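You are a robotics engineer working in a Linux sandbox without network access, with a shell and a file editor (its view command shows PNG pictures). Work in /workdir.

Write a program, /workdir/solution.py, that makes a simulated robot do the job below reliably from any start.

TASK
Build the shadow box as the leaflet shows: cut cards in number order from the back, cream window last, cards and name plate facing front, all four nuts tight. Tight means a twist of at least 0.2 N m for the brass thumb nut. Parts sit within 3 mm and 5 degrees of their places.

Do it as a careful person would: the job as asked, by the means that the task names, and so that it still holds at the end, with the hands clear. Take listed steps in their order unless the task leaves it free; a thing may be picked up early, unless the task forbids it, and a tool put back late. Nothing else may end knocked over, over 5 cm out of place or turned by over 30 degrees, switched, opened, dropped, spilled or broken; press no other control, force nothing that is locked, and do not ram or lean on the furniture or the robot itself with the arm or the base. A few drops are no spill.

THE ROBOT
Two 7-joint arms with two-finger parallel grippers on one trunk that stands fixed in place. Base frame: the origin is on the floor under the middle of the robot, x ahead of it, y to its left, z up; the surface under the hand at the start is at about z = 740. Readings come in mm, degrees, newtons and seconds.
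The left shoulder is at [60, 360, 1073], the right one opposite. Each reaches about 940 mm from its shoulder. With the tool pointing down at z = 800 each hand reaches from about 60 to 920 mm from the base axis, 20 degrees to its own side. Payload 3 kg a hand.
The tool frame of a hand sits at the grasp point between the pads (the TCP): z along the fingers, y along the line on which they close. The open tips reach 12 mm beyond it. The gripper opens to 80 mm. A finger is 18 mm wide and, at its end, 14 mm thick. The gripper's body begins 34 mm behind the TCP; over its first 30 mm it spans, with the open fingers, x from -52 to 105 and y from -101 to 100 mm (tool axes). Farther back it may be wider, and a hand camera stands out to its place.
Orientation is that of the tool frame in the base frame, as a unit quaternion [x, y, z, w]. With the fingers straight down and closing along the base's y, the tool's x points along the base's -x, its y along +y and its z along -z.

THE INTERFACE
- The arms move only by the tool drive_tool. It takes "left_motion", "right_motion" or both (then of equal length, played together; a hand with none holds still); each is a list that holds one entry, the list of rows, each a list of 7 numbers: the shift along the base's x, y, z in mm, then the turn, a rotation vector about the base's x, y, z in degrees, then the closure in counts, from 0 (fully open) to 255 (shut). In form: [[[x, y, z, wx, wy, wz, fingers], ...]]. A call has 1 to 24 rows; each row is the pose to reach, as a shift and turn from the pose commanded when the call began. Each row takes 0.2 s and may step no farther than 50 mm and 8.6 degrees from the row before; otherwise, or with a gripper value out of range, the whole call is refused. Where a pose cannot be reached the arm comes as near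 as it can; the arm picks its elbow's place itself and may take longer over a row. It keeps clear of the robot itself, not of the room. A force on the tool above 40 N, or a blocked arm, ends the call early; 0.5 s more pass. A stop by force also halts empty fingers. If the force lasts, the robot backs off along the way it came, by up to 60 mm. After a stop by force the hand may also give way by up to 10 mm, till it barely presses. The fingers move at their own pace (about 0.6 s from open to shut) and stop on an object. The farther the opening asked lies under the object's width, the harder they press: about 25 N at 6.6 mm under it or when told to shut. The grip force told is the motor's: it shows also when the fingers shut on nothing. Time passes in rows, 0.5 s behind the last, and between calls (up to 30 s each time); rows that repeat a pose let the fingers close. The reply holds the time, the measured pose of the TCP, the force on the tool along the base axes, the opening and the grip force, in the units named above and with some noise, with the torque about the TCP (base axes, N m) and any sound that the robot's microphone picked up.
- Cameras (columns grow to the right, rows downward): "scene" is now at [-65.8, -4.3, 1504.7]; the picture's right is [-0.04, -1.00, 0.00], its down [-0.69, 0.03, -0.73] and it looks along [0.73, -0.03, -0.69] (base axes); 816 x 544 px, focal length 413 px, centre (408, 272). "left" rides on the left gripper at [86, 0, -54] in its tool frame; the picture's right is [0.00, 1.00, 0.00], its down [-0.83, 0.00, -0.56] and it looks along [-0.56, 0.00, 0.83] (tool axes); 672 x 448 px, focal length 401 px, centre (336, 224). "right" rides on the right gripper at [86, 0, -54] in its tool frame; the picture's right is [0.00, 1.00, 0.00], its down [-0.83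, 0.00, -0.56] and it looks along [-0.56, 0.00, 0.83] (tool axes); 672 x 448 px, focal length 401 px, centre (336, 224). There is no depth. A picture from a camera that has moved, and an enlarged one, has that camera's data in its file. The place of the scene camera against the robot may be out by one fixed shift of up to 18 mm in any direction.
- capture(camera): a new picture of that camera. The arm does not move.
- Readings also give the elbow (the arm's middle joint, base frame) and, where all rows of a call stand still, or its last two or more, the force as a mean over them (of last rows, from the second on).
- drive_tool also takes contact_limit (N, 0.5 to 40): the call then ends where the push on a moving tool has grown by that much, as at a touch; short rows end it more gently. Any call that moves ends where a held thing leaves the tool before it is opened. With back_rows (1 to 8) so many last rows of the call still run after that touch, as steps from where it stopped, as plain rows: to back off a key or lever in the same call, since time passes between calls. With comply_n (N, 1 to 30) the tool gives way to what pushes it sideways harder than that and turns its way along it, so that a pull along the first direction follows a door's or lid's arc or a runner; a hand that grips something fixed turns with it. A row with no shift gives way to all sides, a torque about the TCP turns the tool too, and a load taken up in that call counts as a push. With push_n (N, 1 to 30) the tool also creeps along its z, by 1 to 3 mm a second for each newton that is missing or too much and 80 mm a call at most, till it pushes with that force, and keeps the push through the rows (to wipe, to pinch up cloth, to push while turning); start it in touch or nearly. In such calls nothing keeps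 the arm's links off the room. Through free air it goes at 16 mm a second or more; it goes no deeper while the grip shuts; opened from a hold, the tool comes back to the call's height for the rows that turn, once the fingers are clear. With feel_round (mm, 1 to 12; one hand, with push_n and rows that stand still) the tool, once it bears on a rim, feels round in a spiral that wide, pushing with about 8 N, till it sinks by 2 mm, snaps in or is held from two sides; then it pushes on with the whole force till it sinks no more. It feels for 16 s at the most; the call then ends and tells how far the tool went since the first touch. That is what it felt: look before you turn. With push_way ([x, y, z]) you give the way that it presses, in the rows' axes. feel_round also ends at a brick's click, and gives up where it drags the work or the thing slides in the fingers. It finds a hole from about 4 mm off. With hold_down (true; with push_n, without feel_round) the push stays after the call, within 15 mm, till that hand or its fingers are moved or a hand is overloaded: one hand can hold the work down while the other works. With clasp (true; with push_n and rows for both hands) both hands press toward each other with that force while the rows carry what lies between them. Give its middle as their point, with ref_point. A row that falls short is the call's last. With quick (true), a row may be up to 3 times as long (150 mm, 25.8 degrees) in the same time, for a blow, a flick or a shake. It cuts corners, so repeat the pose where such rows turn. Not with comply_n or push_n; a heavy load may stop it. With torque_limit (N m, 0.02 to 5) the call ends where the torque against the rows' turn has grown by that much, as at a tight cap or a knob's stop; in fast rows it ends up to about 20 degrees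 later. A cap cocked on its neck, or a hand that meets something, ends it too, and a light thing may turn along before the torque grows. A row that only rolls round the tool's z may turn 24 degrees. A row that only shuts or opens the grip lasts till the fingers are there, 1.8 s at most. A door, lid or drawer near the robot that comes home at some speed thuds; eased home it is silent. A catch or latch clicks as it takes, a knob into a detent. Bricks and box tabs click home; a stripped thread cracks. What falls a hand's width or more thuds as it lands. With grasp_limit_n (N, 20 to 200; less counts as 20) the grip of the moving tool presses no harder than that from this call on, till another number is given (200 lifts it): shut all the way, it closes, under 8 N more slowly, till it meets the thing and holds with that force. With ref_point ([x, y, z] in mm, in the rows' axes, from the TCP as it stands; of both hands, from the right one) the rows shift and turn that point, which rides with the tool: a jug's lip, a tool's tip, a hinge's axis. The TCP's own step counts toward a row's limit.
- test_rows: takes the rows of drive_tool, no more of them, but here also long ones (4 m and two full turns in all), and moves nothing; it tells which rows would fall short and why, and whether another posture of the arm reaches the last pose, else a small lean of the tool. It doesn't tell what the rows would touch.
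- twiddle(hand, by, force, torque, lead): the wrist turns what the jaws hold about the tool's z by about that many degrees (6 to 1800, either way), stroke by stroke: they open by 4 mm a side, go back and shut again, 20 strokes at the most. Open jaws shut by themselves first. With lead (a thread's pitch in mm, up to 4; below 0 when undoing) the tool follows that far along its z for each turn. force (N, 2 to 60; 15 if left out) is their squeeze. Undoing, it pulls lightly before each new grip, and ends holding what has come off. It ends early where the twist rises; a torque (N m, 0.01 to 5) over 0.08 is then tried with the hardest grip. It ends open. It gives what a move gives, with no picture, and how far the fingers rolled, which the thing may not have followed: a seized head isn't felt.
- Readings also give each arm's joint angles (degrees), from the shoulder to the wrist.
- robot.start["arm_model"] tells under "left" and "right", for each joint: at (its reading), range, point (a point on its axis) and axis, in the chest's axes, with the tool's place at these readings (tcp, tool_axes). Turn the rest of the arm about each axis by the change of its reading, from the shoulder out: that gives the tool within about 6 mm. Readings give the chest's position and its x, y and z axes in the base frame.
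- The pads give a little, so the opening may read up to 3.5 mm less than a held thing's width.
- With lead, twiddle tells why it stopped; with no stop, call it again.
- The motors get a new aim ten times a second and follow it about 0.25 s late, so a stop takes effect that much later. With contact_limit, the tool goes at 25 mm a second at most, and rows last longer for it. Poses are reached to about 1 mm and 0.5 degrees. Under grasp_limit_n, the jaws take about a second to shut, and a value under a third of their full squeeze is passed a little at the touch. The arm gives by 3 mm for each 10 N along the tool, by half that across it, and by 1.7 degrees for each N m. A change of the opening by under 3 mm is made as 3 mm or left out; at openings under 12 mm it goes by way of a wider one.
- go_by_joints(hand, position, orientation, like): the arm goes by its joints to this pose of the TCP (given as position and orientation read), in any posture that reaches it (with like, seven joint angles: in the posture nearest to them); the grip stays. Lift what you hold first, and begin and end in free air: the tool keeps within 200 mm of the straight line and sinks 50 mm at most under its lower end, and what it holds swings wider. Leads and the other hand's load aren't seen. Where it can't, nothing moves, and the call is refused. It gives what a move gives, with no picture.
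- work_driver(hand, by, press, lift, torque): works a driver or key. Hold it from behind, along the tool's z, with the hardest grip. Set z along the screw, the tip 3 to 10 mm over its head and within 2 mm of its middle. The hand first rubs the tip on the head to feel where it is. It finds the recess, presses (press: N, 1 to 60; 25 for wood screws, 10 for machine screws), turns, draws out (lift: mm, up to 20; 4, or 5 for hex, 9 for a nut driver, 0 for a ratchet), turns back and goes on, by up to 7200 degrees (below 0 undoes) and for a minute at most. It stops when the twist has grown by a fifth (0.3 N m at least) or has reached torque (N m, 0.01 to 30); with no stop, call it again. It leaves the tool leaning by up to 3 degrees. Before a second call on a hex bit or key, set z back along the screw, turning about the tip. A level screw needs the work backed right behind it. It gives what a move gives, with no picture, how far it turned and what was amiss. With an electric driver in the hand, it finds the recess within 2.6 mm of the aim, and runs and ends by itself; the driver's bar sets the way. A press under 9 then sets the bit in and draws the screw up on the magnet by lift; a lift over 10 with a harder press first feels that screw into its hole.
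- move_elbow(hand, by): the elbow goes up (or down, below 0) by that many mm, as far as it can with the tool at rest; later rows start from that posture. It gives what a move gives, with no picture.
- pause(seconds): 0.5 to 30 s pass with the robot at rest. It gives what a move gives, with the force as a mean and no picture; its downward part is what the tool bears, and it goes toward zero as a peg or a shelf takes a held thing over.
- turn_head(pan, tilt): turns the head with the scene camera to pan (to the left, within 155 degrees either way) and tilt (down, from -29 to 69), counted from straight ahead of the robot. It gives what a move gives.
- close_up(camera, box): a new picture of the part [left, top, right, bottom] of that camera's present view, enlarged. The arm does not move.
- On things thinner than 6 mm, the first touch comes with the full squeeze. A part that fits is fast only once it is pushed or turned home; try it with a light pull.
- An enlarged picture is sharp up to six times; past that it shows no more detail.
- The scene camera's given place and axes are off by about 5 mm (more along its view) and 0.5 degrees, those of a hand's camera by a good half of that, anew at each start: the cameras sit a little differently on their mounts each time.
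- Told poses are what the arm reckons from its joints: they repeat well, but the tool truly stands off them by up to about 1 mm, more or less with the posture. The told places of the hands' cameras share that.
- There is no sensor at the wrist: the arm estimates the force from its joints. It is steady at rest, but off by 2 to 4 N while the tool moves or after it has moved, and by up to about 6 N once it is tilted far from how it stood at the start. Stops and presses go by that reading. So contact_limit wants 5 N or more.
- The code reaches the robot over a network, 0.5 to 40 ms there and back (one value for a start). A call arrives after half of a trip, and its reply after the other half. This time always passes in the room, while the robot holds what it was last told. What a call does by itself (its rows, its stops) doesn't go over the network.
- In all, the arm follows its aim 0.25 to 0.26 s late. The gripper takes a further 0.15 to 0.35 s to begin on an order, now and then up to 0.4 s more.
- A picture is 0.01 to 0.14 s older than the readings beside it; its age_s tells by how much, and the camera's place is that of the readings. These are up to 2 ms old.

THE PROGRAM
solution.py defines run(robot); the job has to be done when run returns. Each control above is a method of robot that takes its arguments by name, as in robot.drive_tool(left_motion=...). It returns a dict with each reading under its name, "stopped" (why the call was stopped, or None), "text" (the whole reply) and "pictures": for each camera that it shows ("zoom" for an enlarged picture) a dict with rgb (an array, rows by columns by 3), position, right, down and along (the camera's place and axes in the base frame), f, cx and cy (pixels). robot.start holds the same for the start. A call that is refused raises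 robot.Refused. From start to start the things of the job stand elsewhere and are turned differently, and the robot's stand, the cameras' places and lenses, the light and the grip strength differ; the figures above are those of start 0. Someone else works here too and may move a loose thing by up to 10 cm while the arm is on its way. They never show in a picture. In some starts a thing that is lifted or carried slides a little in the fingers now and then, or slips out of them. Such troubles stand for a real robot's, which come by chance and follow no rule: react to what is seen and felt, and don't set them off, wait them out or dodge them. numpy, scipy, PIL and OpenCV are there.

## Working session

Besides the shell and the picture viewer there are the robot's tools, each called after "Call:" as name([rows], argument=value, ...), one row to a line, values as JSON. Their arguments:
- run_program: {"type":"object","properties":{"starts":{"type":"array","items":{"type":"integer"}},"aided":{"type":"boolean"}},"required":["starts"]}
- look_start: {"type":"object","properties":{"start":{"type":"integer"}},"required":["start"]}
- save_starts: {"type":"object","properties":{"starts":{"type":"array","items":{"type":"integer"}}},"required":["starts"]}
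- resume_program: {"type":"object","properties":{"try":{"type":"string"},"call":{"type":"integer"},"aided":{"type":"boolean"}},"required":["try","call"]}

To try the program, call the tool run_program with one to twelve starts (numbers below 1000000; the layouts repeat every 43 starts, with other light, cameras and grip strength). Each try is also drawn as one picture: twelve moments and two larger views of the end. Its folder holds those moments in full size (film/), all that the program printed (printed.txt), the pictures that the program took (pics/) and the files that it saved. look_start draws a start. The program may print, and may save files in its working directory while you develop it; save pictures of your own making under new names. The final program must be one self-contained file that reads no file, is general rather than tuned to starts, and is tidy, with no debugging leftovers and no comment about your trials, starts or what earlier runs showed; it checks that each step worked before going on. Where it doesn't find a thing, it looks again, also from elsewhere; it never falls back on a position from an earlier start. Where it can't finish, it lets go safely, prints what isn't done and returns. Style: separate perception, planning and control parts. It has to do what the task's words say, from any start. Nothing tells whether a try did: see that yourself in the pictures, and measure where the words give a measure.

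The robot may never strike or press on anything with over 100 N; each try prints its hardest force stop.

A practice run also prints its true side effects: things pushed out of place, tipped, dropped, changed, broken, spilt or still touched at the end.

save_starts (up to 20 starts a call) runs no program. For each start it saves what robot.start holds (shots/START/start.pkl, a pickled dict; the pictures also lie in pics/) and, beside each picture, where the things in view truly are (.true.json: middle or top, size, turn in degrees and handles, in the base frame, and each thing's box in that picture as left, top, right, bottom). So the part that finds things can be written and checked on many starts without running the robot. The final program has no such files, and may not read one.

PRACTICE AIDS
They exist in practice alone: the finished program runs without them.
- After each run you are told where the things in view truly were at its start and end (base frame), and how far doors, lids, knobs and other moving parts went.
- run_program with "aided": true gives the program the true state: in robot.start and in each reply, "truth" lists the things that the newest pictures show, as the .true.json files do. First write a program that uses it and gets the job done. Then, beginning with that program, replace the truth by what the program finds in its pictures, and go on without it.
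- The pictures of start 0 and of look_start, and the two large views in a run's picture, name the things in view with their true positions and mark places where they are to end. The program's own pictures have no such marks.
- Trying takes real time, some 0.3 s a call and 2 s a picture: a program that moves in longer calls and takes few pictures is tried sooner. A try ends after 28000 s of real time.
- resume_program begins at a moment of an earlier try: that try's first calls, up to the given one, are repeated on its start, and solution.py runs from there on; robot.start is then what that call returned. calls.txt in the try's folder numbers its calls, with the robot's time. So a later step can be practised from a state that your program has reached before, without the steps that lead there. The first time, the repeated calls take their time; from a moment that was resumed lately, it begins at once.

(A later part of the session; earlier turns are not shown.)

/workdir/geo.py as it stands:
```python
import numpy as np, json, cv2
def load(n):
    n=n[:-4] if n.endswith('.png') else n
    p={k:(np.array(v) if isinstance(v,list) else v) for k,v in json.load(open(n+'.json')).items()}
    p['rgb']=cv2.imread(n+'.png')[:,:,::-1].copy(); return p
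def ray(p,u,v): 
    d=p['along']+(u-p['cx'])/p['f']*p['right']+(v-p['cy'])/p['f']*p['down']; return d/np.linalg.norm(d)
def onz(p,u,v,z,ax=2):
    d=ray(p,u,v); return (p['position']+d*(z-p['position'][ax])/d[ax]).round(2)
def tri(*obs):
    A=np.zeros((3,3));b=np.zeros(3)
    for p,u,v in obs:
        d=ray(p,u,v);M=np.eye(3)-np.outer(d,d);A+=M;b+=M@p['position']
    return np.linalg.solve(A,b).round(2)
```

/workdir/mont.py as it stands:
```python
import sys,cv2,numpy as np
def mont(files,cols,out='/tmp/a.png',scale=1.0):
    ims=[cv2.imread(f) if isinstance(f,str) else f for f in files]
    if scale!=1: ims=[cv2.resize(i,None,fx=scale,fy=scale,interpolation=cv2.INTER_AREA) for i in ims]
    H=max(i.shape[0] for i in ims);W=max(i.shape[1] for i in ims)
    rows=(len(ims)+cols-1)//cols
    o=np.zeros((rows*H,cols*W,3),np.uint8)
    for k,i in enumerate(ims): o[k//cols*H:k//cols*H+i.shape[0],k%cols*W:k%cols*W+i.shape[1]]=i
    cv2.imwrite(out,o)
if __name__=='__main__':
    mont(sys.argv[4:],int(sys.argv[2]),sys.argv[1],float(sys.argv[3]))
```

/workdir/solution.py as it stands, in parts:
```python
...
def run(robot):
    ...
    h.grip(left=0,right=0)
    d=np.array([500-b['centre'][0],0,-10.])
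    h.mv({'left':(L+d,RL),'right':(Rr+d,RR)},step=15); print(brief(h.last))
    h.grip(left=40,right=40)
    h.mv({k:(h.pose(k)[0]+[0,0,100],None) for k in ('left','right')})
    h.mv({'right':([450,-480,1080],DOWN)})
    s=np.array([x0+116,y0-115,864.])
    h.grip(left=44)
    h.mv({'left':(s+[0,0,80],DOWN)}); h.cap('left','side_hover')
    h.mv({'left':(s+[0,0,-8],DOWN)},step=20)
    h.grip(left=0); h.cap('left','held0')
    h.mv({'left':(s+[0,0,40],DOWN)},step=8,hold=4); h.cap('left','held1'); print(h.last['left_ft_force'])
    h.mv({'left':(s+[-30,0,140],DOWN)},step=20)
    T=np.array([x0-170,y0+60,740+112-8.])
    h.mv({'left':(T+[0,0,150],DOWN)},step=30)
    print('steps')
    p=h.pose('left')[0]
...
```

```bash
mkdir -p /workdir/src; cd /workdir/src; cat > 10_geometry.py <<'E'
# ======================================================================================
# Geometry: poses are 4 x 4 matrices, lengths are mm and angles are degrees
# ======================================================================================


def twist(x=0.0, y=0.0, z=0.0, roll=0.0, pitch=0.0, yaw=0.0):
    """The pose made of a shift and a rotation vector."""
    pose = np.eye(4)
    pose[:3, :3] = Rotation.from_rotvec([roll, pitch, yaw], degrees=True).as_matrix()
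    pose[:3, 3] = x, y, z
    return pose


def untwist(pose):
    """The shift and the rotation vector of a pose."""
    return np.r_[pose[:3, 3], Rotation.from_matrix(pose[:3, :3]).as_rotvec(degrees=True)]


def apply(pose, points):
    return np.asarray(points, float) @ pose[:3, :3].T + pose[:3, 3]


def shifted(pose, x=0.0, y=0.0, z=0.0):
    """The pose moved along the robot's axes."""
    return twist(x, y, z) @ pose


def heading(pose):
    return math.degrees(math.atan2(pose[1, 0], pose[0, 0]))


def upright(pose):
    """The pose with its place and heading, but without its tilt."""
    return twist(*pose[:3, 3], yaw=heading(pose))


def wrap(angle):
    return (angle + 180.0) % 360.0 - 180.0


def gap(a, b):
    """Distance and angle between two poses."""
    step = untwist(inv(a) @ b)
    return norm(step[:3]), norm(step[3:])


def unit(vectors):
    return vectors / np.maximum(norm(vectors, axis=-1, keepdims=True), 1e-9)


class Shape:
    """Sample points on the edges of a thing, and the solid blocks that hide what is behind."""

    def __init__(self, spacing=3.0):
        self.spacing = spacing
        self.points = np.zeros((0, 3))
        self.tangents = np.zeros((0, 3))
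        self.bulges = np.zeros(0)
        self.blocks = []

    def _add(self, points, tangents, bulge=0.0):
        self.points = np.vstack([self.points, points])
        self.tangents = np.vstack([self.tangents, np.broadcast_to(tangents, points.shape)])
        self.bulges = np.r_[self.bulges, np.broadcast_to(bulge, len(points))]
        return self

    def line(self, a, b, bulge=0.0):
        a, b = np.array(a, float), np.array(b, float)
        count = max(1, round(norm(b - a) / self.spacing))
        along = (np.arange(count) + 0.5) / count
        return self._add(a + along[:, None] * (b - a), unit(b - a), bulge)

    def path(self, *corners):
        for a, b in zip(corners, corners[1:]):
            self.line(a, b)
        return self

    def rectangle(self, xs, ys, z):
        (x0, x1), (y0, y1) = xs, ys
        return self.path((x0, y0, z), (x1, y0, z), (x1, y1, z), (x0, y1, z), (x0, y0, z))

    def ring(self, x, y, z, radius, count=16):
        angle = np.arange(count) * 2 * np.pi / count
        cos, sin, zero = np.cos(angle), np.sin(angle), np.zeros(count)
        return self._add(np.c_[cos, sin, zero] * radius + (x, y, z), np.c_[-sin, cos, zero])

    def post(self, x, y, zs, radius):
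        """The two outlines of an upright cylinder, which depend on the point of view."""
        for bulge in (radius, -radius):
            self.line((x, y, zs[0]), (x, y, zs[1]), bulge)
        return self

    def solid(self, xs, ys, zs):
        self.blocks.append((np.eye(4), np.array([xs, ys, zs], float).T))
        return self

    def slab(self, xs, ys, zs):
        """A solid block with its top and upright edges."""
        for x, y in itertools.product(xs, ys):
            self.line((x, y, zs[0]), (x, y, zs[1]))
        return self.rectangle(xs, ys, zs[1]).solid(xs, ys, zs)

    def include(self, other, pose):
        self.blocks += [(pose @ frame, bounds) for frame, bounds in other.blocks]
        return self._add(apply(pose, other.points), other.tangents @ pose[:3, :3].T, other.bulges)


class Body:
    """A pose being estimated: `expected` is the guess and `slack` its spread in six axes."""

    def __init__(self, shape, pose, slack=None):
        self.shape = shape
        self.pose = self.expected = pose
        self.slack = None if slack is None else np.array(slack, float)

    def expect(self, pose, slack):
        self.pose = self.expected = pose
        self.slack = np.array(slack, float)
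        return self

    def blocks(self):
        return [(self.pose @ frame, bounds) for frame, bounds in self.shape.blocks]


E
cat > 30_fitting.py <<'E'
# ======================================================================================
# Perception, part 1: fitting the edges of known shapes to pictures
# ======================================================================================

ORIENTATIONS = 12
EDGE_THRESHOLD = 2.5


class View:
    """A picture, the told pose of its camera and the corrections to that pose."""

    def __init__(self, picture, mount, sway, blocks):
        self.image = picture["rgb"].astype(np.float32)
        self.focal = float(picture["f"])
        self.centre = np.array([picture["cx"], picture["cy"]], float) - 0.5
        axes = np.column_stack([picture["right"], picture["down"], picture["along"]])
        self.told = np.eye(4)
        self.told[:3, :3] = Rotation.from_matrix(axes).as_matrix()
        self.told[:3, 3] = picture["position"]
        self.mount = mount
        self.sway = Body(None, np.eye(4), sway)
        self.blocks = blocks

    @property
    def pose(self):
        return self.told @ self.sway.pose @ self.mount.pose

    def pixels(self, local):
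        return self.focal * local[..., :2] / np.maximum(local[..., 2:], 1.0) + self.centre

    def project(self, points):
        return self.pixels(apply(inv(self.pose), points))

    def contains(self, pixels, margin=0.0):
        size = np.array(self.image.shape[1::-1]) - 1.0
        return np.all((pixels >= margin) & (pixels <= size - margin), axis=-1)

    def sample(self, pixels):
        """Colours at a 2-d array of pixel positions."""
        pixels = np.ascontiguousarray(pixels, np.float32)
        return cv2.remap(self.image, pixels, None, cv2.INTER_LINEAR,
                         borderMode=cv2.BORDER_REPLICATE)

    def unhidden(self, points, bodies):
        """Which points no block of the robot or of the bodies hides."""
        eye = self.pose[:3, 3]
        clear = np.ones(len(points), bool)
        for frame, bounds in self.blocks + [b for body in bodies for b in body.blocks()]:
            back = inv(frame)
            start = apply(back, eye)
            way = apply(back, points) - start
            way[np.abs(way) < 1e-9] = 1e-9
            low, high = (bounds[0] + 0.2 - start) / way, (bounds[1] - 0.2 - start) / way
            enter = np.minimum(low, high).max(axis=1)
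            leave = np.maximum(low, high).min(axis=1)
            clear &= ~((enter < leave) & (enter < 1.0) & (enter > 0.0))
        return clear

    @functools.cached_property
    def edge_maps(self):
        """For each orientation, how much every pixel looks like an edge (0 to 1)."""
        smooth = cv2.GaussianBlur(self.image, (0, 0), 0.7)
        dx = cv2.Sobel(smooth, cv2.CV_32F, 1, 0) / 8
        dy = cv2.Sobel(smooth, cv2.CV_32F, 0, 1) / 8
        xx, xy, yy = (dx * dx).sum(2), (dx * dy).sum(2), (dy * dy).sum(2)
        maps = []
        for angle in np.arange(ORIENTATIONS) * math.pi / ORIENTATIONS:
            cos, sin = math.cos(angle), math.sin(angle)
            across = np.maximum(cos * cos * xx + 2 * cos * sin * xy + sin * sin * yy, 0)
            along = np.maximum(xx + yy - across, 0)
            strength = np.maximum(np.sqrt(across) - 2 * np.sqrt(along) - 1, 0)
            maps.append(strength / (strength + 5))
        return maps


class Outline:
    """The visible edge samples of one body in one view, and the picture's edges near them."""

    def __init__(self, view, body, scene):
        self.view, self.body = view, body
        shape, relative = body.shape, inv(view.pose) @ body.pose
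        sideways = unit(np.cross(shape.tangents, shape.points - inv(relative)[:3, 3]))
        points = shape.points + shape.bulges[:, None] * sideways
        local = apply(relative, points)
        keep = (local[:, 2] > 20) & view.contains(view.pixels(local), 4)
        others = [body] + [other for other in scene if other is not body]
        keep[keep] = view.unhidden(apply(body.pose, points[keep]), others)
        self.points = points[keep]
        self.normals = unit((sideways[keep] @ relative[:3, :3].T)[:, :2])
        self.pixels = view.pixels(local[keep])
        self.scale = view.focal / np.median(local[keep, 2]) if keep.any() else 1.0
        self.targets = self.pixels
        self.found = np.zeros(len(self.points), bool)

    def search(self, reach):
        """Looks across each sample for the nearest clear edge within `reach` mm."""
        if not len(self.points):
            return self
        self.reach = float(np.clip(reach * self.scale, 2.0, 40.0))
        half = math.ceil(self.reach) + 2
        offsets = np.arange(-half, half + 0.01, 0.5)
        tangents = self.normals[:, ::-1] * (1, -1)
        line = self.pixels[:, None] + offsets[None, :, None] * self.normals[:, None]
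        profile = np.mean([self.view.sample(line + step * tangents[:, None])
                           for step in (-2, -1, 0, 1, 2)], axis=0)
        slope = norm(gaussian_filter1d(profile, 1.4, axis=1, order=1), axis=2) * 2
        left, mid, right = slope[:, :-2], slope[:, 1:-1], slope[:, 2:]
        peak = (mid > left) & (mid >= right) & (mid > EDGE_THRESHOLD)
        peak &= np.abs(offsets[1:-1]) <= self.reach
        nearness = np.exp(-0.5 * (offsets[1:-1] / (0.6 * self.reach)) ** 2)
        best = np.argmax(peak * np.sqrt(np.minimum(mid, 20)) * nearness, axis=1)
        pick = np.arange(len(best)), best
        bend = np.minimum(left[pick] - 2 * mid[pick] + right[pick], -1e-6)
        place = offsets[1:-1][best] + np.clip(0.25 * (left[pick] - right[pick]) / bend, -0.5, 0.5)
        self.targets = self.pixels + place[:, None] * self.normals
        self.found = peak[pick]
        return self

    def linearise(self):
        """Pixel misfits, and their change with twists of the body and of the camera."""
        relative = inv(self.view.pose) @ self.body.pose
        local = apply(relative, self.points)
        misfit = ((self.view.pixels(local) - self.targets) * self.normals).sum(1)
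        depth = local[:, 2:]
        lean = (self.normals * local[:, :2]).sum(1, keepdims=True) / depth
        slope = np.c_[self.normals, -lean] * self.view.focal / depth
        own = slope @ relative[:3, :3]
        by_body = np.c_[own, np.radians(np.cross(self.points, own))]
        by_camera = -np.c_[slope, np.radians(np.cross(local, slope))]
        return misfit, by_body, by_camera

    def matched(self, tolerance=0.5):
        """Which samples have an edge of the picture within `tolerance` mm."""
        if not len(self.points):
            return self.found
        return self.found & (np.abs(self.linearise()[0]) < max(0.9, tolerance * self.scale))


def solve_step(outlines, unknowns):
    """One robust Gauss-Newton step on the poses of the unknowns."""
    slot = {id(unknown): 6 * i for i, unknown in enumerate(unknowns)}
    stiffness = np.concatenate([1 / np.maximum(u.slack, 1e-3) ** 2 for u in unknowns])
    strain = np.concatenate([untwist(inv(u.expected) @ u.pose) for u in unknowns])
    normal, pull = np.diag(stiffness), -stiffness * strain
    for outline in outlines:
        if not outline.found.any():
            continue
        misfit, by_body, by_camera = outline.linearise()
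        cutoff = max(1.2, 0.8 * outline.reach)
        weight = outline.found * np.maximum(1 - (misfit / cutoff) ** 2, 0) ** 2
        weight /= (0.3 + 0.25 * cutoff) ** 2
        rows = np.zeros((len(misfit), len(pull)))
        for unknown, part in ((outline.body, by_body), (outline.view.mount, by_camera),
                              (outline.view.sway, by_camera)):
            if id(unknown) in slot:
                rows[:, slot[id(unknown)]:slot[id(unknown)] + 6] = part
        normal += rows.T @ (rows * weight[:, None])
        pull -= rows.T @ (weight * misfit)
    for unknown, step in zip(unknowns, np.linalg.solve(normal, pull).reshape(-1, 6)):
        unknown.pose = unknown.pose @ twist(*step)


def fit(views, bodies, scene=(), also=(), reaches=(2.5, 1.5, 0.9, 0.6, 0.5)):
    """Refines the bodies' poses (and the unknowns in `also`) until their edges fit the views.

    Gives for each body the share of its visible samples that lie on edges of the pictures.
    """
    scene = list(bodies) + [body for body in scene if body not in bodies]
    unknowns = list(bodies) + list(also)
    for reach in reaches:
        outlines = [Outline(view, body, scene).search(reach) for view in views for body in bodies]
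        for _ in range(3):
            solve_step(outlines, unknowns)
    return [share([o for o in outlines if o.body is body]) for body in bodies]


def share(outlines):
    matched = np.concatenate([outline.matched() for outline in outlines])
    return matched.sum() / max(len(matched), 20)


def support(views, body, scene=(), tolerance=0.5):
    """The share of a body's visible samples on edges of the pictures, as it stands."""
    outlines = [Outline(view, body, scene).search(2 * tolerance) for view in views]
    matched = np.concatenate([outline.matched(tolerance) for outline in outlines])
    return matched.sum() / max(len(matched), 20)


def snap(views, body, spans, step, scene=()):
    """Moves a body to the best pose on a grid of twists, `step` mm apart at its rim."""
    radius = norm(body.shape.points, axis=1).max()
    steps = [step] * 3 + [math.degrees(step / radius)] * 3
    ranges = [np.arange(-math.ceil(span / size), math.ceil(span / size) + 1) * size
              for span, size in zip(spans, steps)]
    grid = np.array(list(itertools.product(*ranges)))
    turns = Rotation.from_rotvec(grid[:, 3:], degrees=True).as_matrix()
    score = -0.02 * norm(grid / np.maximum(spans, 1e-6), axis=1) ** 2
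    for view in views:
        outline = Outline(view, body, scene)
        if len(outline.points) < 10:
            continue
        chosen = np.linspace(0, len(outline.points) - 1, min(250, len(outline.points))).astype(int)
        angles = np.arctan2(outline.normals[chosen, 1], outline.normals[chosen, 0])
        bins = np.round(angles / np.pi * ORIENTATIONS).astype(int) % ORIENTATIONS
        width = 2 * int(0.4 * step * outline.scale) + 1
        maps = np.array([cv2.blur(cv2.dilate(m, np.ones((width, width))), (width, width))
                         for m in view.edge_maps])
        relative = inv(view.pose) @ body.pose
        for first in range(0, len(grid), 4000):
            part = slice(first, first + 4000)
            moved = outline.points[chosen] @ turns[part].transpose(0, 2, 1) + grid[part, None, :3]
            pixels = np.round(view.pixels(apply(relative, moved))).astype(int)
            columns = np.clip(pixels[..., 0], 0, maps.shape[2] - 1)
            rows = np.clip(pixels[..., 1], 0, maps.shape[1] - 1)
            score[part] += maps[bins, rows, columns].sum(1) / 250
    body.pose = body.pose @ twist(*grid[np.argmax(score)])


E
cat > 00_head.py <<'E'
"""Builds the paper-cut shadow box with two arms."""

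import functools
import itertools
import math

import cv2
import numpy as np
from numpy.linalg import inv, norm
from scipy.ndimage import gaussian_filter1d
from scipy.optimize import linear_sum_assignment
from scipy.spatial.transform import Rotation

E
cd ..; cat > dims.py <<'E'
import sys,json,glob
exec(''.join(open(f'/workdir/src/{n}.py').read() for n in ('00_head','10_geometry','30_fitting')))
from geo import load
class S(Shape):
    def __init__(s,*a): super().__init__(*a); s.tags=[]; s.names=[]
    def line(s,a,b,bulge=0.0):
        n=len(s.points); super().line(a,b,bulge); s.tags+=[len(s.names)]*(len(s.points)-n); s.names.append(f'{tuple(map(float,a))}->{tuple(map(float,b))} {bulge or ""}'); return s
    def ring(s,x,y,z,r,count=16):
        super().ring(x,y,z,r,count); s.tags+=[len(s.names)]*count; s.names.append(('ring',x,y,z,r)); return s
def base():
    s=S(4).slab((-94,82),(-103,103),(2,22)).rectangle((-86,-80),(-37,37),22)
    for x,y in itertools.product((-62,62),(-87,87)): s.post(x,y,(26,146),3).ring(x,y,149,2,8)
    return s
def side():
    s=S(3).path((-59,-15,112),(-75,-15,112),(-75,9,112),(75,9,112),(75,-15,112),(59,-15,112)).solid((-75,75),(-9,9),(0,112)).solid((-75,75),(-15,0),(0,104))
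    for x,y in itertools.product((-75,75),(-15,9)): s.line((x,y,0),(x,y,112))
    for x in (-62,62): s.ring(x,0,112,3.5)
    for k in range(11):
        x=-55+11*k; s.path((x-4,-15,112),(x-4,-9,112),(x+4,-9,112),(x+4,-15,112))
    return s
def rack():
    s=S(5).slab((-133,133),(-146,94),(0,28))
    return s
def tray():
    s=S(5).slab((-178,88),(-153,110),(0,18))
    for y in (-50,50): s.rectangle((-70,70),(y-4.5,y+4.5),30)
    s.rectangle((-160,-146),(-41,41),26)
    return s
def nut(): return S().ring(0,0,10,11.7,24).ring(0,0,10,3,12)
def plate():
    s=S(4).rectangle((-75,75),(-96,96),3).ring(0,0,28,9,24)
    for x,y in itertools.product((-62,62),(-87,87)): s.ring(x,y,3,4,12)
    return s
def name(): return S(2).slab((-1.5,1.5),(-35,35),(0,22))
def card(t):
    s=S(3).path((-.75,-77,20),(-.75,-77,100),(-.75,77,100),(-.75,77,20)).path((-.75,t-11,101),(-.75,t-11,109)).path((-.75,t+11,101),(-.75,t+11,109)).line((-.75,t-8,111),(-.75,t+8,111))
    return s
def draw(view,bodies,out,k=1.5):
    im=cv2.resize(view.image.astype(np.uint8)[:,:,::-1].copy(),None,fx=k,fy=k,interpolation=cv2.INTER_CUBIC)
    for b in bodies:
        o=Outline(view,b,bodies).search(1.0)
        for p,m in zip(o.pixels,o.matched()):
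            cv2.circle(im,tuple((((p+.5)*k-.5)*16).astype(int)),12,(0,255,0) if m else (0,0,255),-1,cv2.LINE_AA,4)
    if out: cv2.imwrite(out,im)
    return im
def fingers(pic):
    return []
def build(run,names,bx,by,byaw,x0,y0):
    mounts={c:Body(None,np.eye(4),(4,4,4,.4,.4,.4)) for c in ('left','right')}; mounts['scene']=Body(None,np.eye(4),(15,15,15,.6,.6,.6))
    views=[]
    for n,c in names:
        v=View(load(f'runs/{run}/{n}'),mounts[c],(.4,.4,.4,.05,.05,.05) if c!='scene' else (.01,)*6,[]); v.name=n; v.cam=c; views.append(v)
    fl=(1.5,1.5,.1,.02,.02,.6)
    B=dict(base=Body(base(),twist(bx,by,740,yaw=byaw+90)@twist(6),fl),rack=Body(rack(),twist(x0+118,y0,740),(.4,.4,.1,.02,.02,.1)),tray=Body(tray(),twist(x0+164,y0-525,740),(.4,.4,.1,.02,.02,.1)),
       sideL=Body(side(),twist(x0+116,y0-115+3,752),(.5,.5,.2,.1,.1,.2)),sideR=Body(side(),twist(x0+116,y0-656-3,758,yaw=180),(.5,.5,.2,.1,.1,.2)),
       plate=Body(plate(),twist(x0+164,y0-525,770),(.5,.5,.2,.05,.05,.2)),name=Body(name(),twist(x0+11,y0-525,758),(.5,.5,.3,.1,1,.3)))
    for i in range(4): B[f'nut{i}']=Body(nut(),twist(x0+60,y0-525-68+i*45,759),(1.5,1.5,1.5,.1,.1,.01))
    return views,mounts,B
def report(runs,which):
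    acc={}
    for views,mounts,B in runs:
        for key,b in B.items():
            kind=key.rstrip('LR0123')
            if kind not in which: continue
            for v in views:
                o=Outline(v,b,list(B.values()))
                if not len(o.points): continue
                o.search(REACH); m,J,_=o.linearise()
                d=norm(o.points[:,None]-b.shape.points[None],axis=2)+1e3*0
                exact=np.abs(d-np.abs(b.shape.bulges)[None]); idx=exact.argmin(1)
                for i in np.nonzero(o.found)[0]:
                    nm=b.shape.names[b.shape.tags[idx[i]]]
                    rad=0
                    if isinstance(nm,tuple): rad=J[i,:2]@unit(o.points[i,:2]-nm[1:3])
                    acc.setdefault((kind,str(nm)),[]).append([*J[i,:3],rad,-m[i]])
    for (kind,nm),r in acc.items():
        r=np.array(r); w=np.ones(len(r))
        for _ in range(15):
            x=np.linalg.solve(r[:,:4].T@(r[:,:4]*w[:,None])+np.eye(4)*.5,r[:,:4].T@(w*r[:,4])); e=r[:,:4]@x-r[:,4]; w=1/(1+(e/.5)**2)
        print(kind,nm,len(r),'off',x.round(2)+0,'med',np.median(np.abs(e)).round(2))
REACH=1.5
def all_runs():
    cal=[(f'{h}_cal{i}',h) for h in ('left','right') for i in range(5)]+[(n,'scene') for n in ('sc_rack','sc_base','sc_tray')]
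    old=[(n,'right') for n in 'sideR sideR_z0 sideR_z1 sideR_z2 sideR_z3 tray tray_z0 tray_z1 tray2 tray2_z0 tray2_z1 tray2_z2 base base_z0 base_z1 base2 base2_z0 base2_z1'.split()]+[(n,'left') for n in 'rack rack_z0 rack2 rack2_z0'.split()]
    runs=[build('009_start18',cal+[('side_hover','left')],747,12,-162,699,287),build('009_start6',cal+[('side_hover','left')],677,-104,-89,549,187),build('005_start6',old,677,-104,-89,549,187)]
    for views,mounts,B in runs:
        main=[B[k] for k in ('base','sideL','sideR','rack','tray')]
        for b in main: b.keep=b.slack; b.slack=np.full(6,.05)
        sc=[v for v in views if v.cam=='scene']
        fit(views,main,also=list(mounts.values()),reaches=(20,14,10,7,5,4,3,2))
        for b in main: b.slack=b.keep
        print(np.round(fit(views,list(B.values()),also=list(mounts.values())+[v.sway for v in views],reaches=(4,3,2,1.5,1,.7,.5)),2))
        for c,m in mounts.items(): print(c,untwist(m.pose).round(2))
        for c,m in B.items(): print('  ',c,untwist(inv(m.expected)@m.pose).round(2))
    return runs
if __name__=='__main__':
    runs=all_runs()
    report(runs,sys.argv[1:])
    from mont import mont
    views,_,B=runs[0]
    mont([draw(v,list(B.values()),None,1) for v in views if v.name in('left_cal0','right_cal0','right_cal2','sc_rack','sc_base','sc_tray')],2)
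E
time python3 dims.py base rack tray
```

```text
[0.76 0.58 0.86 0.97 0.81 0.6  0.73 0.48 0.39 0.9  0.89]
left [ 0.03  2.39  0.28  0.12  0.14 -0.16]
right [ 0.91 -0.82  0.97  0.33 -0.01  0.32]
scene [ -7.06   7.01 -14.55   0.41  -0.17  -0.08]
   base [0.71 0.72 0.18 0.   0.21 0.11]
   rack [-0.56 -0.3  -0.41 -0.   -0.12  0.11]
   tray [-1.18 -1.1  -0.32 -0.06  0.07  0.1 ]
   sideL [-0.13  0.52  0.79 -0.18  0.05 -0.01]
   sideR [-0.99  0.94  1.17  0.1  -0.08  0.14]
   plate [-0.3  -0.17  1.07  0.43 -0.18  0.06]
   name [ 0.9  -0.03 -1.99 -0.01 -0.42 -0.14]
   nut0 [-2.34  1.79  0.72  0.01 -0.   -0.  ]
   nut1 [ 0.6  -0.28 -1.53  0.    0.    0.  ]
   nut2 [ 1.16 -2.49  1.8  -0.01 -0.03  0.  ]
   nut3 [ 1.1  -1.36  1.6  -0.01 -0.03  0.  ]
[0.73 0.52 0.83 0.97 0.89 0.73 0.89 0.89 0.84 0.81 0.81]
left [ 0.62  0.03 -2.65 -0.25  0.22  0.1 ]
right [ 0.61 -2.63 -3.83  0.22 -0.24 -0.19]
scene [-7.78  5.35  5.58  0.53  0.5   0.21]
   base [ 1.84  0.19 -0.03 -0.01  0.1   0.05]
   rack [ 0.36 -0.52 -0.26  0.02 -0.04 -0.01]
   tray [-1.54  0.11 -0.64  0.07  0.11 -0.  ]
   sideL [ 0.61  0.2   0.92 -0.06  0.01 -0.08]
   sideR [-0.66 -0.49  0.42  0.08  0.15 -0.02]
   plate [ 0.83  0.39  2.14 -0.11 -0.13  0.  ]
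   name [ 0.03  0.97  0.3   0.    1.44 -0.13]
   nut0 [ 0.8  -3.44  1.32 -0.   -0.01  0.  ]
   nut1 [ 0.95 -2.41  1.15 -0.01 -0.02 -0.  ]
   nut2 [ 0.58 -1.12  1.75 -0.02 -0.03 -0.  ]
   nut3 [ 0.74 -0.22  1.6  -0.01 -0.02 -0.  ]
[0.73 0.65 0.72 0.95 0.83 0.77 0.91 0.66 0.73 0.76 0.75]
left [-1.73 -1.3  -4.48 -0.5   0.45  0.06]
right [-0.42 -2.78 -3.48  0.07 -0.14 -0.17]
scene [0. 0. 0. 0. 0. 0.]
   base [ 2.32 -0.26  0.13  0.    0.04  0.15]
   rack [-0.11  0.29 -0.3  -0.   -0.03  0.16]
   tray [-1.27  0.12 -0.62 -0.02  0.01 -0.01]
   sideL [ 0.6  -0.01  0.95  0.26 -0.16  0.09]
   sideR [-0.46 -0.16  0.13 -0.02  0.01 -0.04]
   plate [ 0.83  0.07  2.18  0.05 -0.1  -0.01]
   name [ 0.93  0.13 -0.06  0.02 -0.26 -0.04]
   nut0 [ 0.4  -3.34  1.37 -0.02 -0.03  0.  ]
   nut1 [ 0.74 -2.41  1.23 -0.03 -0.04 -0.  ]
   nut2 [ 0.58 -1.55  1.38 -0.04 -0.09 -0.  ]
   nut3 [ 1.04 -0.61  1.19 -0.01 -0.02  0.  ]
base (-94.0, 103.0, 2.0)->(-94.0, 103.0, 22.0)  84 off [-1.07 -0.07  0.    0.  ] med 0.25
base (82.0, 103.0, 22.0)->(-94.0, 103.0, 22.0)  990 off [0.   0.1  0.27 0.  ] med 0.15
base (-62.0, 87.0, 26.0)->(-62.0, 87.0, 146.0) 3 1343 off [ 0.19  0.07 -1.44  0.  ] med 0.33
base (-94.0, -103.0, 22.0)->(82.0, -103.0, 22.0)  1083 off [ 0.   -0.11  0.19  0.  ] med 0.14
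base (82.0, -103.0, 22.0)->(82.0, 103.0, 22.0)  1215 off [-0.54  0.    0.24  0.  ] med 0.21
base (-94.0, 103.0, 22.0)->(-94.0, -103.0, 22.0)  1227 off [-1.11  0.   -0.37  0.  ] med 0.39
base (-86.0, -37.0, 22.0)->(-80.0, -37.0, 22.0)  53 off [0.   0.34 0.23 0.  ] med 0.24
base (-80.0, -37.0, 22.0)->(-80.0, 37.0, 22.0)  497 off [-0.06  0.   -0.27  0.  ] med 0.37
base (-80.0, 37.0, 22.0)->(-86.0, 37.0, 22.0)  55 off [ 0.   -0.24  0.21  0.  ] med 0.2
base (-86.0, 37.0, 22.0)->(-86.0, -37.0, 22.0)  498 off [-0.19  0.    0.05  0.  ] med 0.38
base (-62.0, -87.0, 26.0)->(-62.0, -87.0, 146.0) 3 1485 off [ 0.05  0.03 -1.82  0.  ] med 0.32
base ('ring', -62, -87, 149, 2) 172 off [-0.02 -0.01  0.02  0.02] med 0.49
base ('ring', -62, 87, 149, 2) 143 off [-0.06 -0.11  0.21  0.14] med 0.39
base (62.0, 87.0, 26.0)->(62.0, 87.0, 146.0) 3 1172 off [ 0.54  0.02 -0.89  0.  ] med 0.45
base ('ring', 62, 87, 149, 2) 116 off [ 0.39 -0.02  0.07  0.3 ] med 0.53
base (-94.0, -103.0, 2.0)->(-94.0, -103.0, 22.0)  96 off [-1.11  0.12  0.    0.  ] med 0.32
base (62.0, -87.0, 26.0)->(62.0, -87.0, 146.0) 3 1194 off [ 0.3  -0.01 -1.41  0.  ] med 0.36
base ('ring', 62, -87, 149, 2) 116 off [ 0.19 -0.06  0.19  0.1 ] med 0.45
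base (82.0, -103.0, 2.0)->(82.0, -103.0, 22.0)  69 off [-0.74  0.18  0.    0.  ] med 0.26
base (82.0, 103.0, 2.0)->(82.0, 103.0, 22.0)  45 off [-0.35 -0.22  0.    0.  ] med 0.2
rack (-133.0, 94.0, 0.0)->(-133.0, 94.0, 28.0)  57 off [ 0.02 -0.16  0.    0.  ] med 0.5
rack (133.0, -146.0, 0.0)->(133.0, -146.0, 28.0)  42 off [-0.49 -0.22  0.    0.  ] med 0.94
rack (-133.0, -146.0, 28.0)->(133.0, -146.0, 28.0)  675 off [ 0.    0.15 -0.11  0.  ] med 0.44
rack (133.0, -146.0, 28.0)->(133.0, 94.0, 28.0)  569 off [-0.61  0.    1.1   0.  ] med 0.57
rack (133.0, 94.0, 28.0)->(-133.0, 94.0, 28.0)  469 off [ 0.   -0.23  0.11  0.  ] med 0.39
rack (-133.0, 94.0, 28.0)->(-133.0, -146.0, 28.0)  828 off [ 0.06  0.   -0.26  0.  ] med 0.14
rack (-133.0, -146.0, 0.0)->(-133.0, -146.0, 28.0)  58 off [0.27 0.21 0.   0.  ] med 0.87
tray (88.0, 110.0, 0.0)->(88.0, 110.0, 18.0)  51 off [ 0.   -1.17  0.    0.  ] med 0.71
tray (88.0, -153.0, 18.0)->(88.0, 110.0, 18.0)  899 off [-1.2   0.    0.47  0.  ] med 0.23
tray (88.0, 110.0, 18.0)->(-178.0, 110.0, 18.0)  1217 off [ 0.   -0.38  0.12  0.  ] med 0.23
tray (-178.0, 110.0, 0.0)->(-178.0, 110.0, 18.0)  75 off [ 0.57 -0.38  0.    0.  ] med 0.32
tray (-178.0, 110.0, 18.0)->(-178.0, -153.0, 18.0)  922 off [0.02 0.   0.19 0.  ] med 0.14
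tray (-70.0, -54.5, 30.0)->(70.0, -54.5, 30.0)  516 off [ 0.   -0.22  0.13  0.  ] med 0.23
tray (70.0, -45.5, 30.0)->(-70.0, -45.5, 30.0)  547 off [0.   0.18 0.04 0.  ] med 0.22
tray (-70.0, -45.5, 30.0)->(-70.0, -54.5, 30.0)  35 off [ 0.22  0.   -1.37  0.  ] med 1.01
tray (-70.0, 45.5, 30.0)->(70.0, 45.5, 30.0)  612 off [ 0.    0.02 -0.1   0.  ] med 0.26
tray (70.0, 45.5, 30.0)->(70.0, 54.5, 30.0)  26 off [1.13 0.   1.04 0.  ] med 0.18
tray (70.0, 54.5, 30.0)->(-70.0, 54.5, 30.0)  617 off [ 0.    0.45 -0.08  0.  ] med 0.23
tray (-70.0, 54.5, 30.0)->(-70.0, 45.5, 30.0)  39 off [-0.21  0.   -1.01  0.  ] med 0.9
tray (-160.0, -41.0, 26.0)->(-146.0, -41.0, 26.0)  50 off [ 0.    0.11 -0.12  0.  ] med 0.34
tray (-146.0, -41.0, 26.0)->(-146.0, 41.0, 26.0)  128 off [-0.12  0.   -0.41  0.  ] med 0.91
tray (-146.0, 41.0, 26.0)->(-160.0, 41.0, 26.0)  66 off [ 0.    0.24 -0.31  0.  ] med 0.25
tray (-160.0, 41.0, 26.0)->(-160.0, -41.0, 26.0)  210 off [ 0.47  0.   -0.32  0.  ] med 1.08
tray (-178.0, -153.0, 0.0)->(-178.0, -153.0, 18.0)  29 off [0.2  0.37 0.   0.  ] med 0.42
tray (-178.0, -153.0, 18.0)->(88.0, -153.0, 18.0)  264 off [0.   0.04 0.19 0.  ] med 0.27
tray (70.0, -54.5, 30.0)->(70.0, -45.5, 30.0)  20 off [1.04 0.   1.03 0.  ] med 0.29
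tray (88.0, -153.0, 0.0)->(88.0, -153.0, 18.0)  1 off [-0.03 -0.25  0.    0.  ] med 0.11
real	0m7.744s
user	0m13.481s
sys	0m0.335s
```

```bash
cd /workdir; python3 - <<'E'
s=open('dims.py').read()
s=s.replace("slab((-94,82),(-103,103),(2,22))","slab((-95,81),(-103,103),(2,22))").replace("twist(6),fl","twist(7),fl")
s=s.replace("slab((-178,88),(-153,110),(0,18))","slab((-179,86),(-153,110),(0,18))").replace("(y-4.5,y+4.5)","(y-5,y+5)").replace("s.rectangle((-70,70)","s.rectangle((-71,71)")
s=s.replace("y0-525-68+i*45,759","y0-525-71+i*46,760").replace("x0+60,y0-525-71","x0+61,y0-525-71")
s=s.replace("S(4).rectangle((-75,75),(-96,96),3).ring(0,0,28,9,24)","S(4).rectangle((-75,75),(-96,96),4).ring(0,0,28,9,24)").replace("s.ring(x,y,3,4,12)","s.ring(x,y,4,4,12)")
s=s.replace("    return views,mounts,B\n","""    for i,t in enumerate((0,0,-22,-22,-44,-44,None,44,44,22,22)):
        if t is not None: B['card'+'LR0123'[i%6]+'L'*(i//6)]=Body(card(t),twist(x0+23.6*i,y0,752),(.3,.7,.15,.05,2,.3))
    return views,mounts,B
""",1)
s=s.replace("s=S(3).path((-.75,-77,20)","s=S(3).solid((-.75,.75),(-77,77),(0,100)).path((-.75,-77,20)")
s=s.replace("        for c,m in B.items(): print('  ',c,untwist(inv(m.expected)@m.pose).round(2))","        print(' '.join(f'{c}{untwist(inv(m.expected)@m.pose).round(1)[[0,1,2,5]]+0}' for c,m in B.items()))")
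s=s.replace("        print(kind,nm,len(r)","        if len(r)>60: print(kind,nm.replace('.0','').replace(' ',''),len(r)")
open('dims.py','w').write(s)
E
cat > dims2.py <<'E'
from dims import *
runs=all_runs()
report(runs,['side','nut','plate','name'])
for views,mounts,B in runs[:2]:
  for cam in ('left','right'):
    r=[]
    for v in views:
        if v.cam!=cam: continue
        for b in B.values():
            o=Outline(v,b,list(B.values())).search(.8)
            if not len(o.points): continue
            m=o.linearise()[0]; x=(o.pixels-v.centre)/v.focal
            r+=list(np.c_[(x*o.normals).sum(1)*(x**2).sum(1)*v.focal,o.normals,(x*o.normals).sum(1)*v.focal,m][o.found&(np.abs(m)<1)])
    r=np.array(r); print(cam,'k1,du,dv,df',np.linalg.lstsq(r[:,:4],r[:,4],rcond=None)[0].round(4),r[:,4].std().round(2))
from mont import mont
views,_,B=runs[0]
mont([draw(v,list(B.values()),None,1.25) for v in views if v.name in('sc_rack',)]+[draw(v,list(runs[2][2].values()),None,1.25) for v in runs[2][0] if v.name in('rack2_z0','tray_z0','sideR_z1')],2)
E
python3 dims2.py
```

```text
[0.86 0.6  0.85 0.97 0.91 0.86 0.87 0.9  0.92 0.89 0.9  0.9  0.9  0.84
 0.85 0.89 0.82 0.78 0.76 0.74 0.79]
left [ 0.13  2.41  0.84  0.05  0.08 -0.02]
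right [ 0.82 -1.18  2.24  0.3   0.02  0.48]
scene [-7.120e+00  8.870e+00 -1.112e+01  5.100e-01 -1.600e-01 -1.000e-02]
base[ 0.1  1.1  0.1 -0.1] rack[ 0.5 -0.6 -0.6  0. ] tray[-0.5 -0.4 -0.3  0. ] sideL[ 0.8  0.2  0.7 -0.1] sideR[-0.5  0.1  0.9  0. ] plate[0.6 0.  1.4 0. ] name[-0.5  0.7  0.7 -0.1] nut0[-0.4 -0.9  0.7  0. ] nut1[-0.2 -0.9  0.5  0. ] nut2[-0.4 -0.6  0.7  0. ] nut3[-0.3 -0.7  0.5  0. ] cardL[-0.8  0.1  0.1  0. ] cardR[-0.2  0.1  0.1  0. ] card0[0.2 0.  0.1 0. ] card1[-0.7  0.3  0.1 -0.1] card2[-0.3  0.2  0.1 -0.1] card3[-0.3  0.   0.1 -0.2] cardRL[-0.2  0.  -0.6  0.1] card0L[ 0.1 -0.2  0.  -0.1] card1L[-0.1 -0.6  0.3  0. ] card2L[ 0.1 -0.1  0.  -0.2]
[0.81 0.56 0.82 0.97 0.89 0.77 0.88 0.88 0.84 0.8  0.82 0.89 0.85 0.9
 0.84 0.86 0.78 0.76 0.83 0.77 0.76]
left [ 0.87  0.43 -2.78 -0.25  0.16  0.2 ]
right [ 1.   -1.8  -4.01  0.34 -0.33 -0.11]
scene [-8.71  2.07  5.46  0.36  0.56  0.27]
base[1.1 0.1 0.5 0. ] rack[ 1.3 -0.5 -0.2 -0.1] tray[-0.6  0.  -0.4 -0.1] sideL[ 1.1  0.1  1.3 -0.2] sideR[-0.4 -0.3  0.4 -0.1] plate[ 0.5  0.3  1.3 -0.1] name[ 0.   1.   0.5 -0.2] nut0[-0.3 -0.6  0.3  0. ] nut1[-0.1 -0.5  0.2  0. ] nut2[-0.5 -0.2  0.9  0. ] nut3[-0.2 -0.2  0.8  0. ] cardL[-0.5  0.2 -0.2 -0.2] cardR[-0.6  0.2 -0.2 -0.1] card0[ 0.   0.1 -0.1 -0.2] card1[-0.4  0.2 -0.2 -0.2] card2[-0.3  0.1 -0.3 -0.2] card3[-0.4 -0.1 -0.2 -0.2] cardRL[-0.1 -0.2  0.1 -0.1] card0L[ 0.2 -0.2 -0.3 -0.1] card1L[ 0.  -0.8 -0.1 -0.1] card2L[ 0.2 -0.2 -0.3 -0.2]
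[0.86 0.61 0.81 0.97 0.83 0.79 0.91 0.65 0.73 0.75 0.77 0.9  0.91 0.82
 0.93 0.88 0.7  0.82 0.8  0.78 0.81]
left [-0.81 -1.18 -2.65 -0.44  0.29  0.1 ]
right [ 0.18 -2.97 -3.32  0.07 -0.24 -0.15]
scene [0. 0. 0. 0. 0. 0.]
base[ 1.3 -0.1 -0.1  0.1] rack[-0.4 -0.1  0.   0.1] tray[-0.4  0.1 -0.6 -0.1] sideL[1.  0.  0.2 0. ] sideR[-0.3 -0.3  0.3 -0.1] plate[ 0.8  0.2  1.  -0.1] name[ 0.8  0.4 -0.1 -0.1] nut0[-0.7 -0.2  0.3  0. ] nut1[-0.4 -0.2  0.2  0. ] nut2[-0.5 -0.3  0.3  0. ] nut3[-0.1 -0.4  0.1  0. ] cardL[-0.3 -0.4 -0.1  0.1] cardR[-0.6 -0.4  0.  -0.1] card0[-0.3 -0.2 -0.1 -0.1] card1[ 0.7 -0.3  0.   0. ] card2[-1.  -0.2 -0.1  0.1] card3[ 0.   0.2  0.4 -0.2] cardRL[-0.2  0.   0.7 -0.2] card0L[ 0.1 -0.2  0.  -0.1] card1L[-0.2  0.1  0.2 -0.2] card2L[ 0.1  0.  -0.3  0. ]
side (-59,-15,112)->(-75,-15,112) 138 off [ 0.   -0.16  0.09  0.  ] med 0.14
side (-75,-15,112)->(-75,9,112) 196 off [-0.08  0.    0.09  0.  ] med 0.18
side (-75,9,112)->(75,9,112) 1368 off [0.   0.06 0.12 0.  ] med 0.12
side (75,9,112)->(75,-15,112) 211 off [ 0.01  0.   -0.04  0.  ] med 0.13
side (75,-15,112)->(59,-15,112) 128 off [ 0.   -0.03 -0.12  0.  ] med 0.14
side (-75,-15,0)->(-75,-15,112) 849 off [ 0.01 -0.11  0.    0.  ] med 0.17
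side (-75,9,0)->(-75,9,112) 617 off [0.05 0.09 0.   0.  ] med 0.11
side (75,-15,0)->(75,-15,112) 728 off [-0.03 -0.06  0.    0.  ] med 0.14
side ('ring',-62,0,112,3.5) 433 off [ 0.03 -0.05  0.08 -0.28] med 0.22
side ('ring',62,0,112,3.5) 448 off [-0.07 -0.02 -0.02 -0.32] med 0.16
side (-59,-9,112)->(-51,-9,112) 86 off [ 0.   -0.08  0.    0.  ] med 0.17
side (-48,-9,112)->(-40,-9,112) 89 off [ 0.   -0.07  0.    0.  ] med 0.13
side (-37,-9,112)->(-29,-9,112) 90 off [ 0.   -0.08 -0.05  0.  ] med 0.14
side (-29,-9,112)->(-29,-15,112) 61 off [-0.05  0.   -0.02  0.  ] med 0.18
side (-26,-15,112)->(-26,-9,112) 62 off [0.03 0.   0.07 0.  ] med 0.24
side (-26,-9,112)->(-18,-9,112) 87 off [ 0.   -0.1  -0.02  0.  ] med 0.11
side (-15,-9,112)->(-7,-9,112) 87 off [ 0.   -0.07 -0.04  0.  ] med 0.11
side (-4,-9,112)->(4,-9,112) 87 off [ 0.   -0.07 -0.05  0.  ] med 0.13
side (7,-9,112)->(15,-9,112) 85 off [ 0.   -0.06 -0.06  0.  ] med 0.14
side (18,-9,112)->(26,-9,112) 84 off [ 0.   -0.09 -0.06  0.  ] med 0.15
side (29,-9,112)->(37,-9,112) 83 off [ 0.   -0.11 -0.06  0.  ] med 0.11
side (40,-9,112)->(48,-9,112) 86 off [ 0.   -0.08 -0.09  0.  ] med 0.16
side (51,-9,112)->(59,-9,112) 87 off [ 0.   -0.04 -0.12  0.  ] med 0.14
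side (75,9,0)->(75,9,112) 538 off [ 0.3  -0.14  0.    0.  ] med 0.13
plate (75,-96,4)->(75,96,4) 838 off [ 0.41  0.   -0.19  0.  ] med 0.16
plate (75,96,4)->(-75,96,4) 818 off [0.   0.11 0.18 0.  ] med 0.21
plate ('ring',62,87,4,4) 264 off [ 0.01  0.14  0.2  -0.3 ] med 0.43
plate (-75,96,4)->(-75,-96,4) 891 off [-0.03  0.    0.11  0.  ] med 0.23
plate ('ring',0,0,28,9) 431 off [ 0.11  0.05 -0.91 -0.12] med 0.21
plate ('ring',-62,87,4,4) 243 off [-0.06  0.11  0.09 -0.53] med 0.37
plate (-75,-96,4)->(75,-96,4) 525 off [ 0.   -0.06  0.22  0.  ] med 0.2
plate ('ring',-62,-87,4,4) 150 off [-0.18  0.    0.05 -0.45] med 0.31
plate ('ring',62,-87,4,4) 147 off [-0.17  0.    0.1  -0.4 ] med 0.62
name (-1.5,-35,0)->(-1.5,-35,22) 159 off [-0.1  -0.05  0.    0.  ] med 0.39
name (-1.5,35,0)->(-1.5,35,22) 213 off [-0.1  -0.02  0.    0.  ] med 0.53
name (1.5,35,0)->(1.5,35,22) 203 off [0.09 0.17 0.   0.  ] med 0.47
name (1.5,-35,22)->(1.5,35,22) 727 off [ 0.19  0.   -0.12  0.  ] med 0.14
name (-1.5,35,22)->(-1.5,-35,22) 729 off [-0.19  0.    0.13  0.  ] med 0.16
nut ('ring',0,0,10,11.7) 1914 off [ 0.18 -0.32 -0.28  0.46] med 0.36
nut ('ring',0,0,10,3) 958 off [ 0.02 -0.12 -0.26 -0.11] med 0.19
left k1,du,dv,df [ 0.0002 -0.0005  0.0014 -0.0001] 0.37
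right k1,du,dv,df [-0.0005 -0.0084  0.0098  0.0002] 0.38
left k1,du,dv,df [ 0.0001  0.0034 -0.003  -0.0001] 0.37
right k1,du,dv,df [-0.0013  0.0002  0.0058  0.0006] 0.41
```

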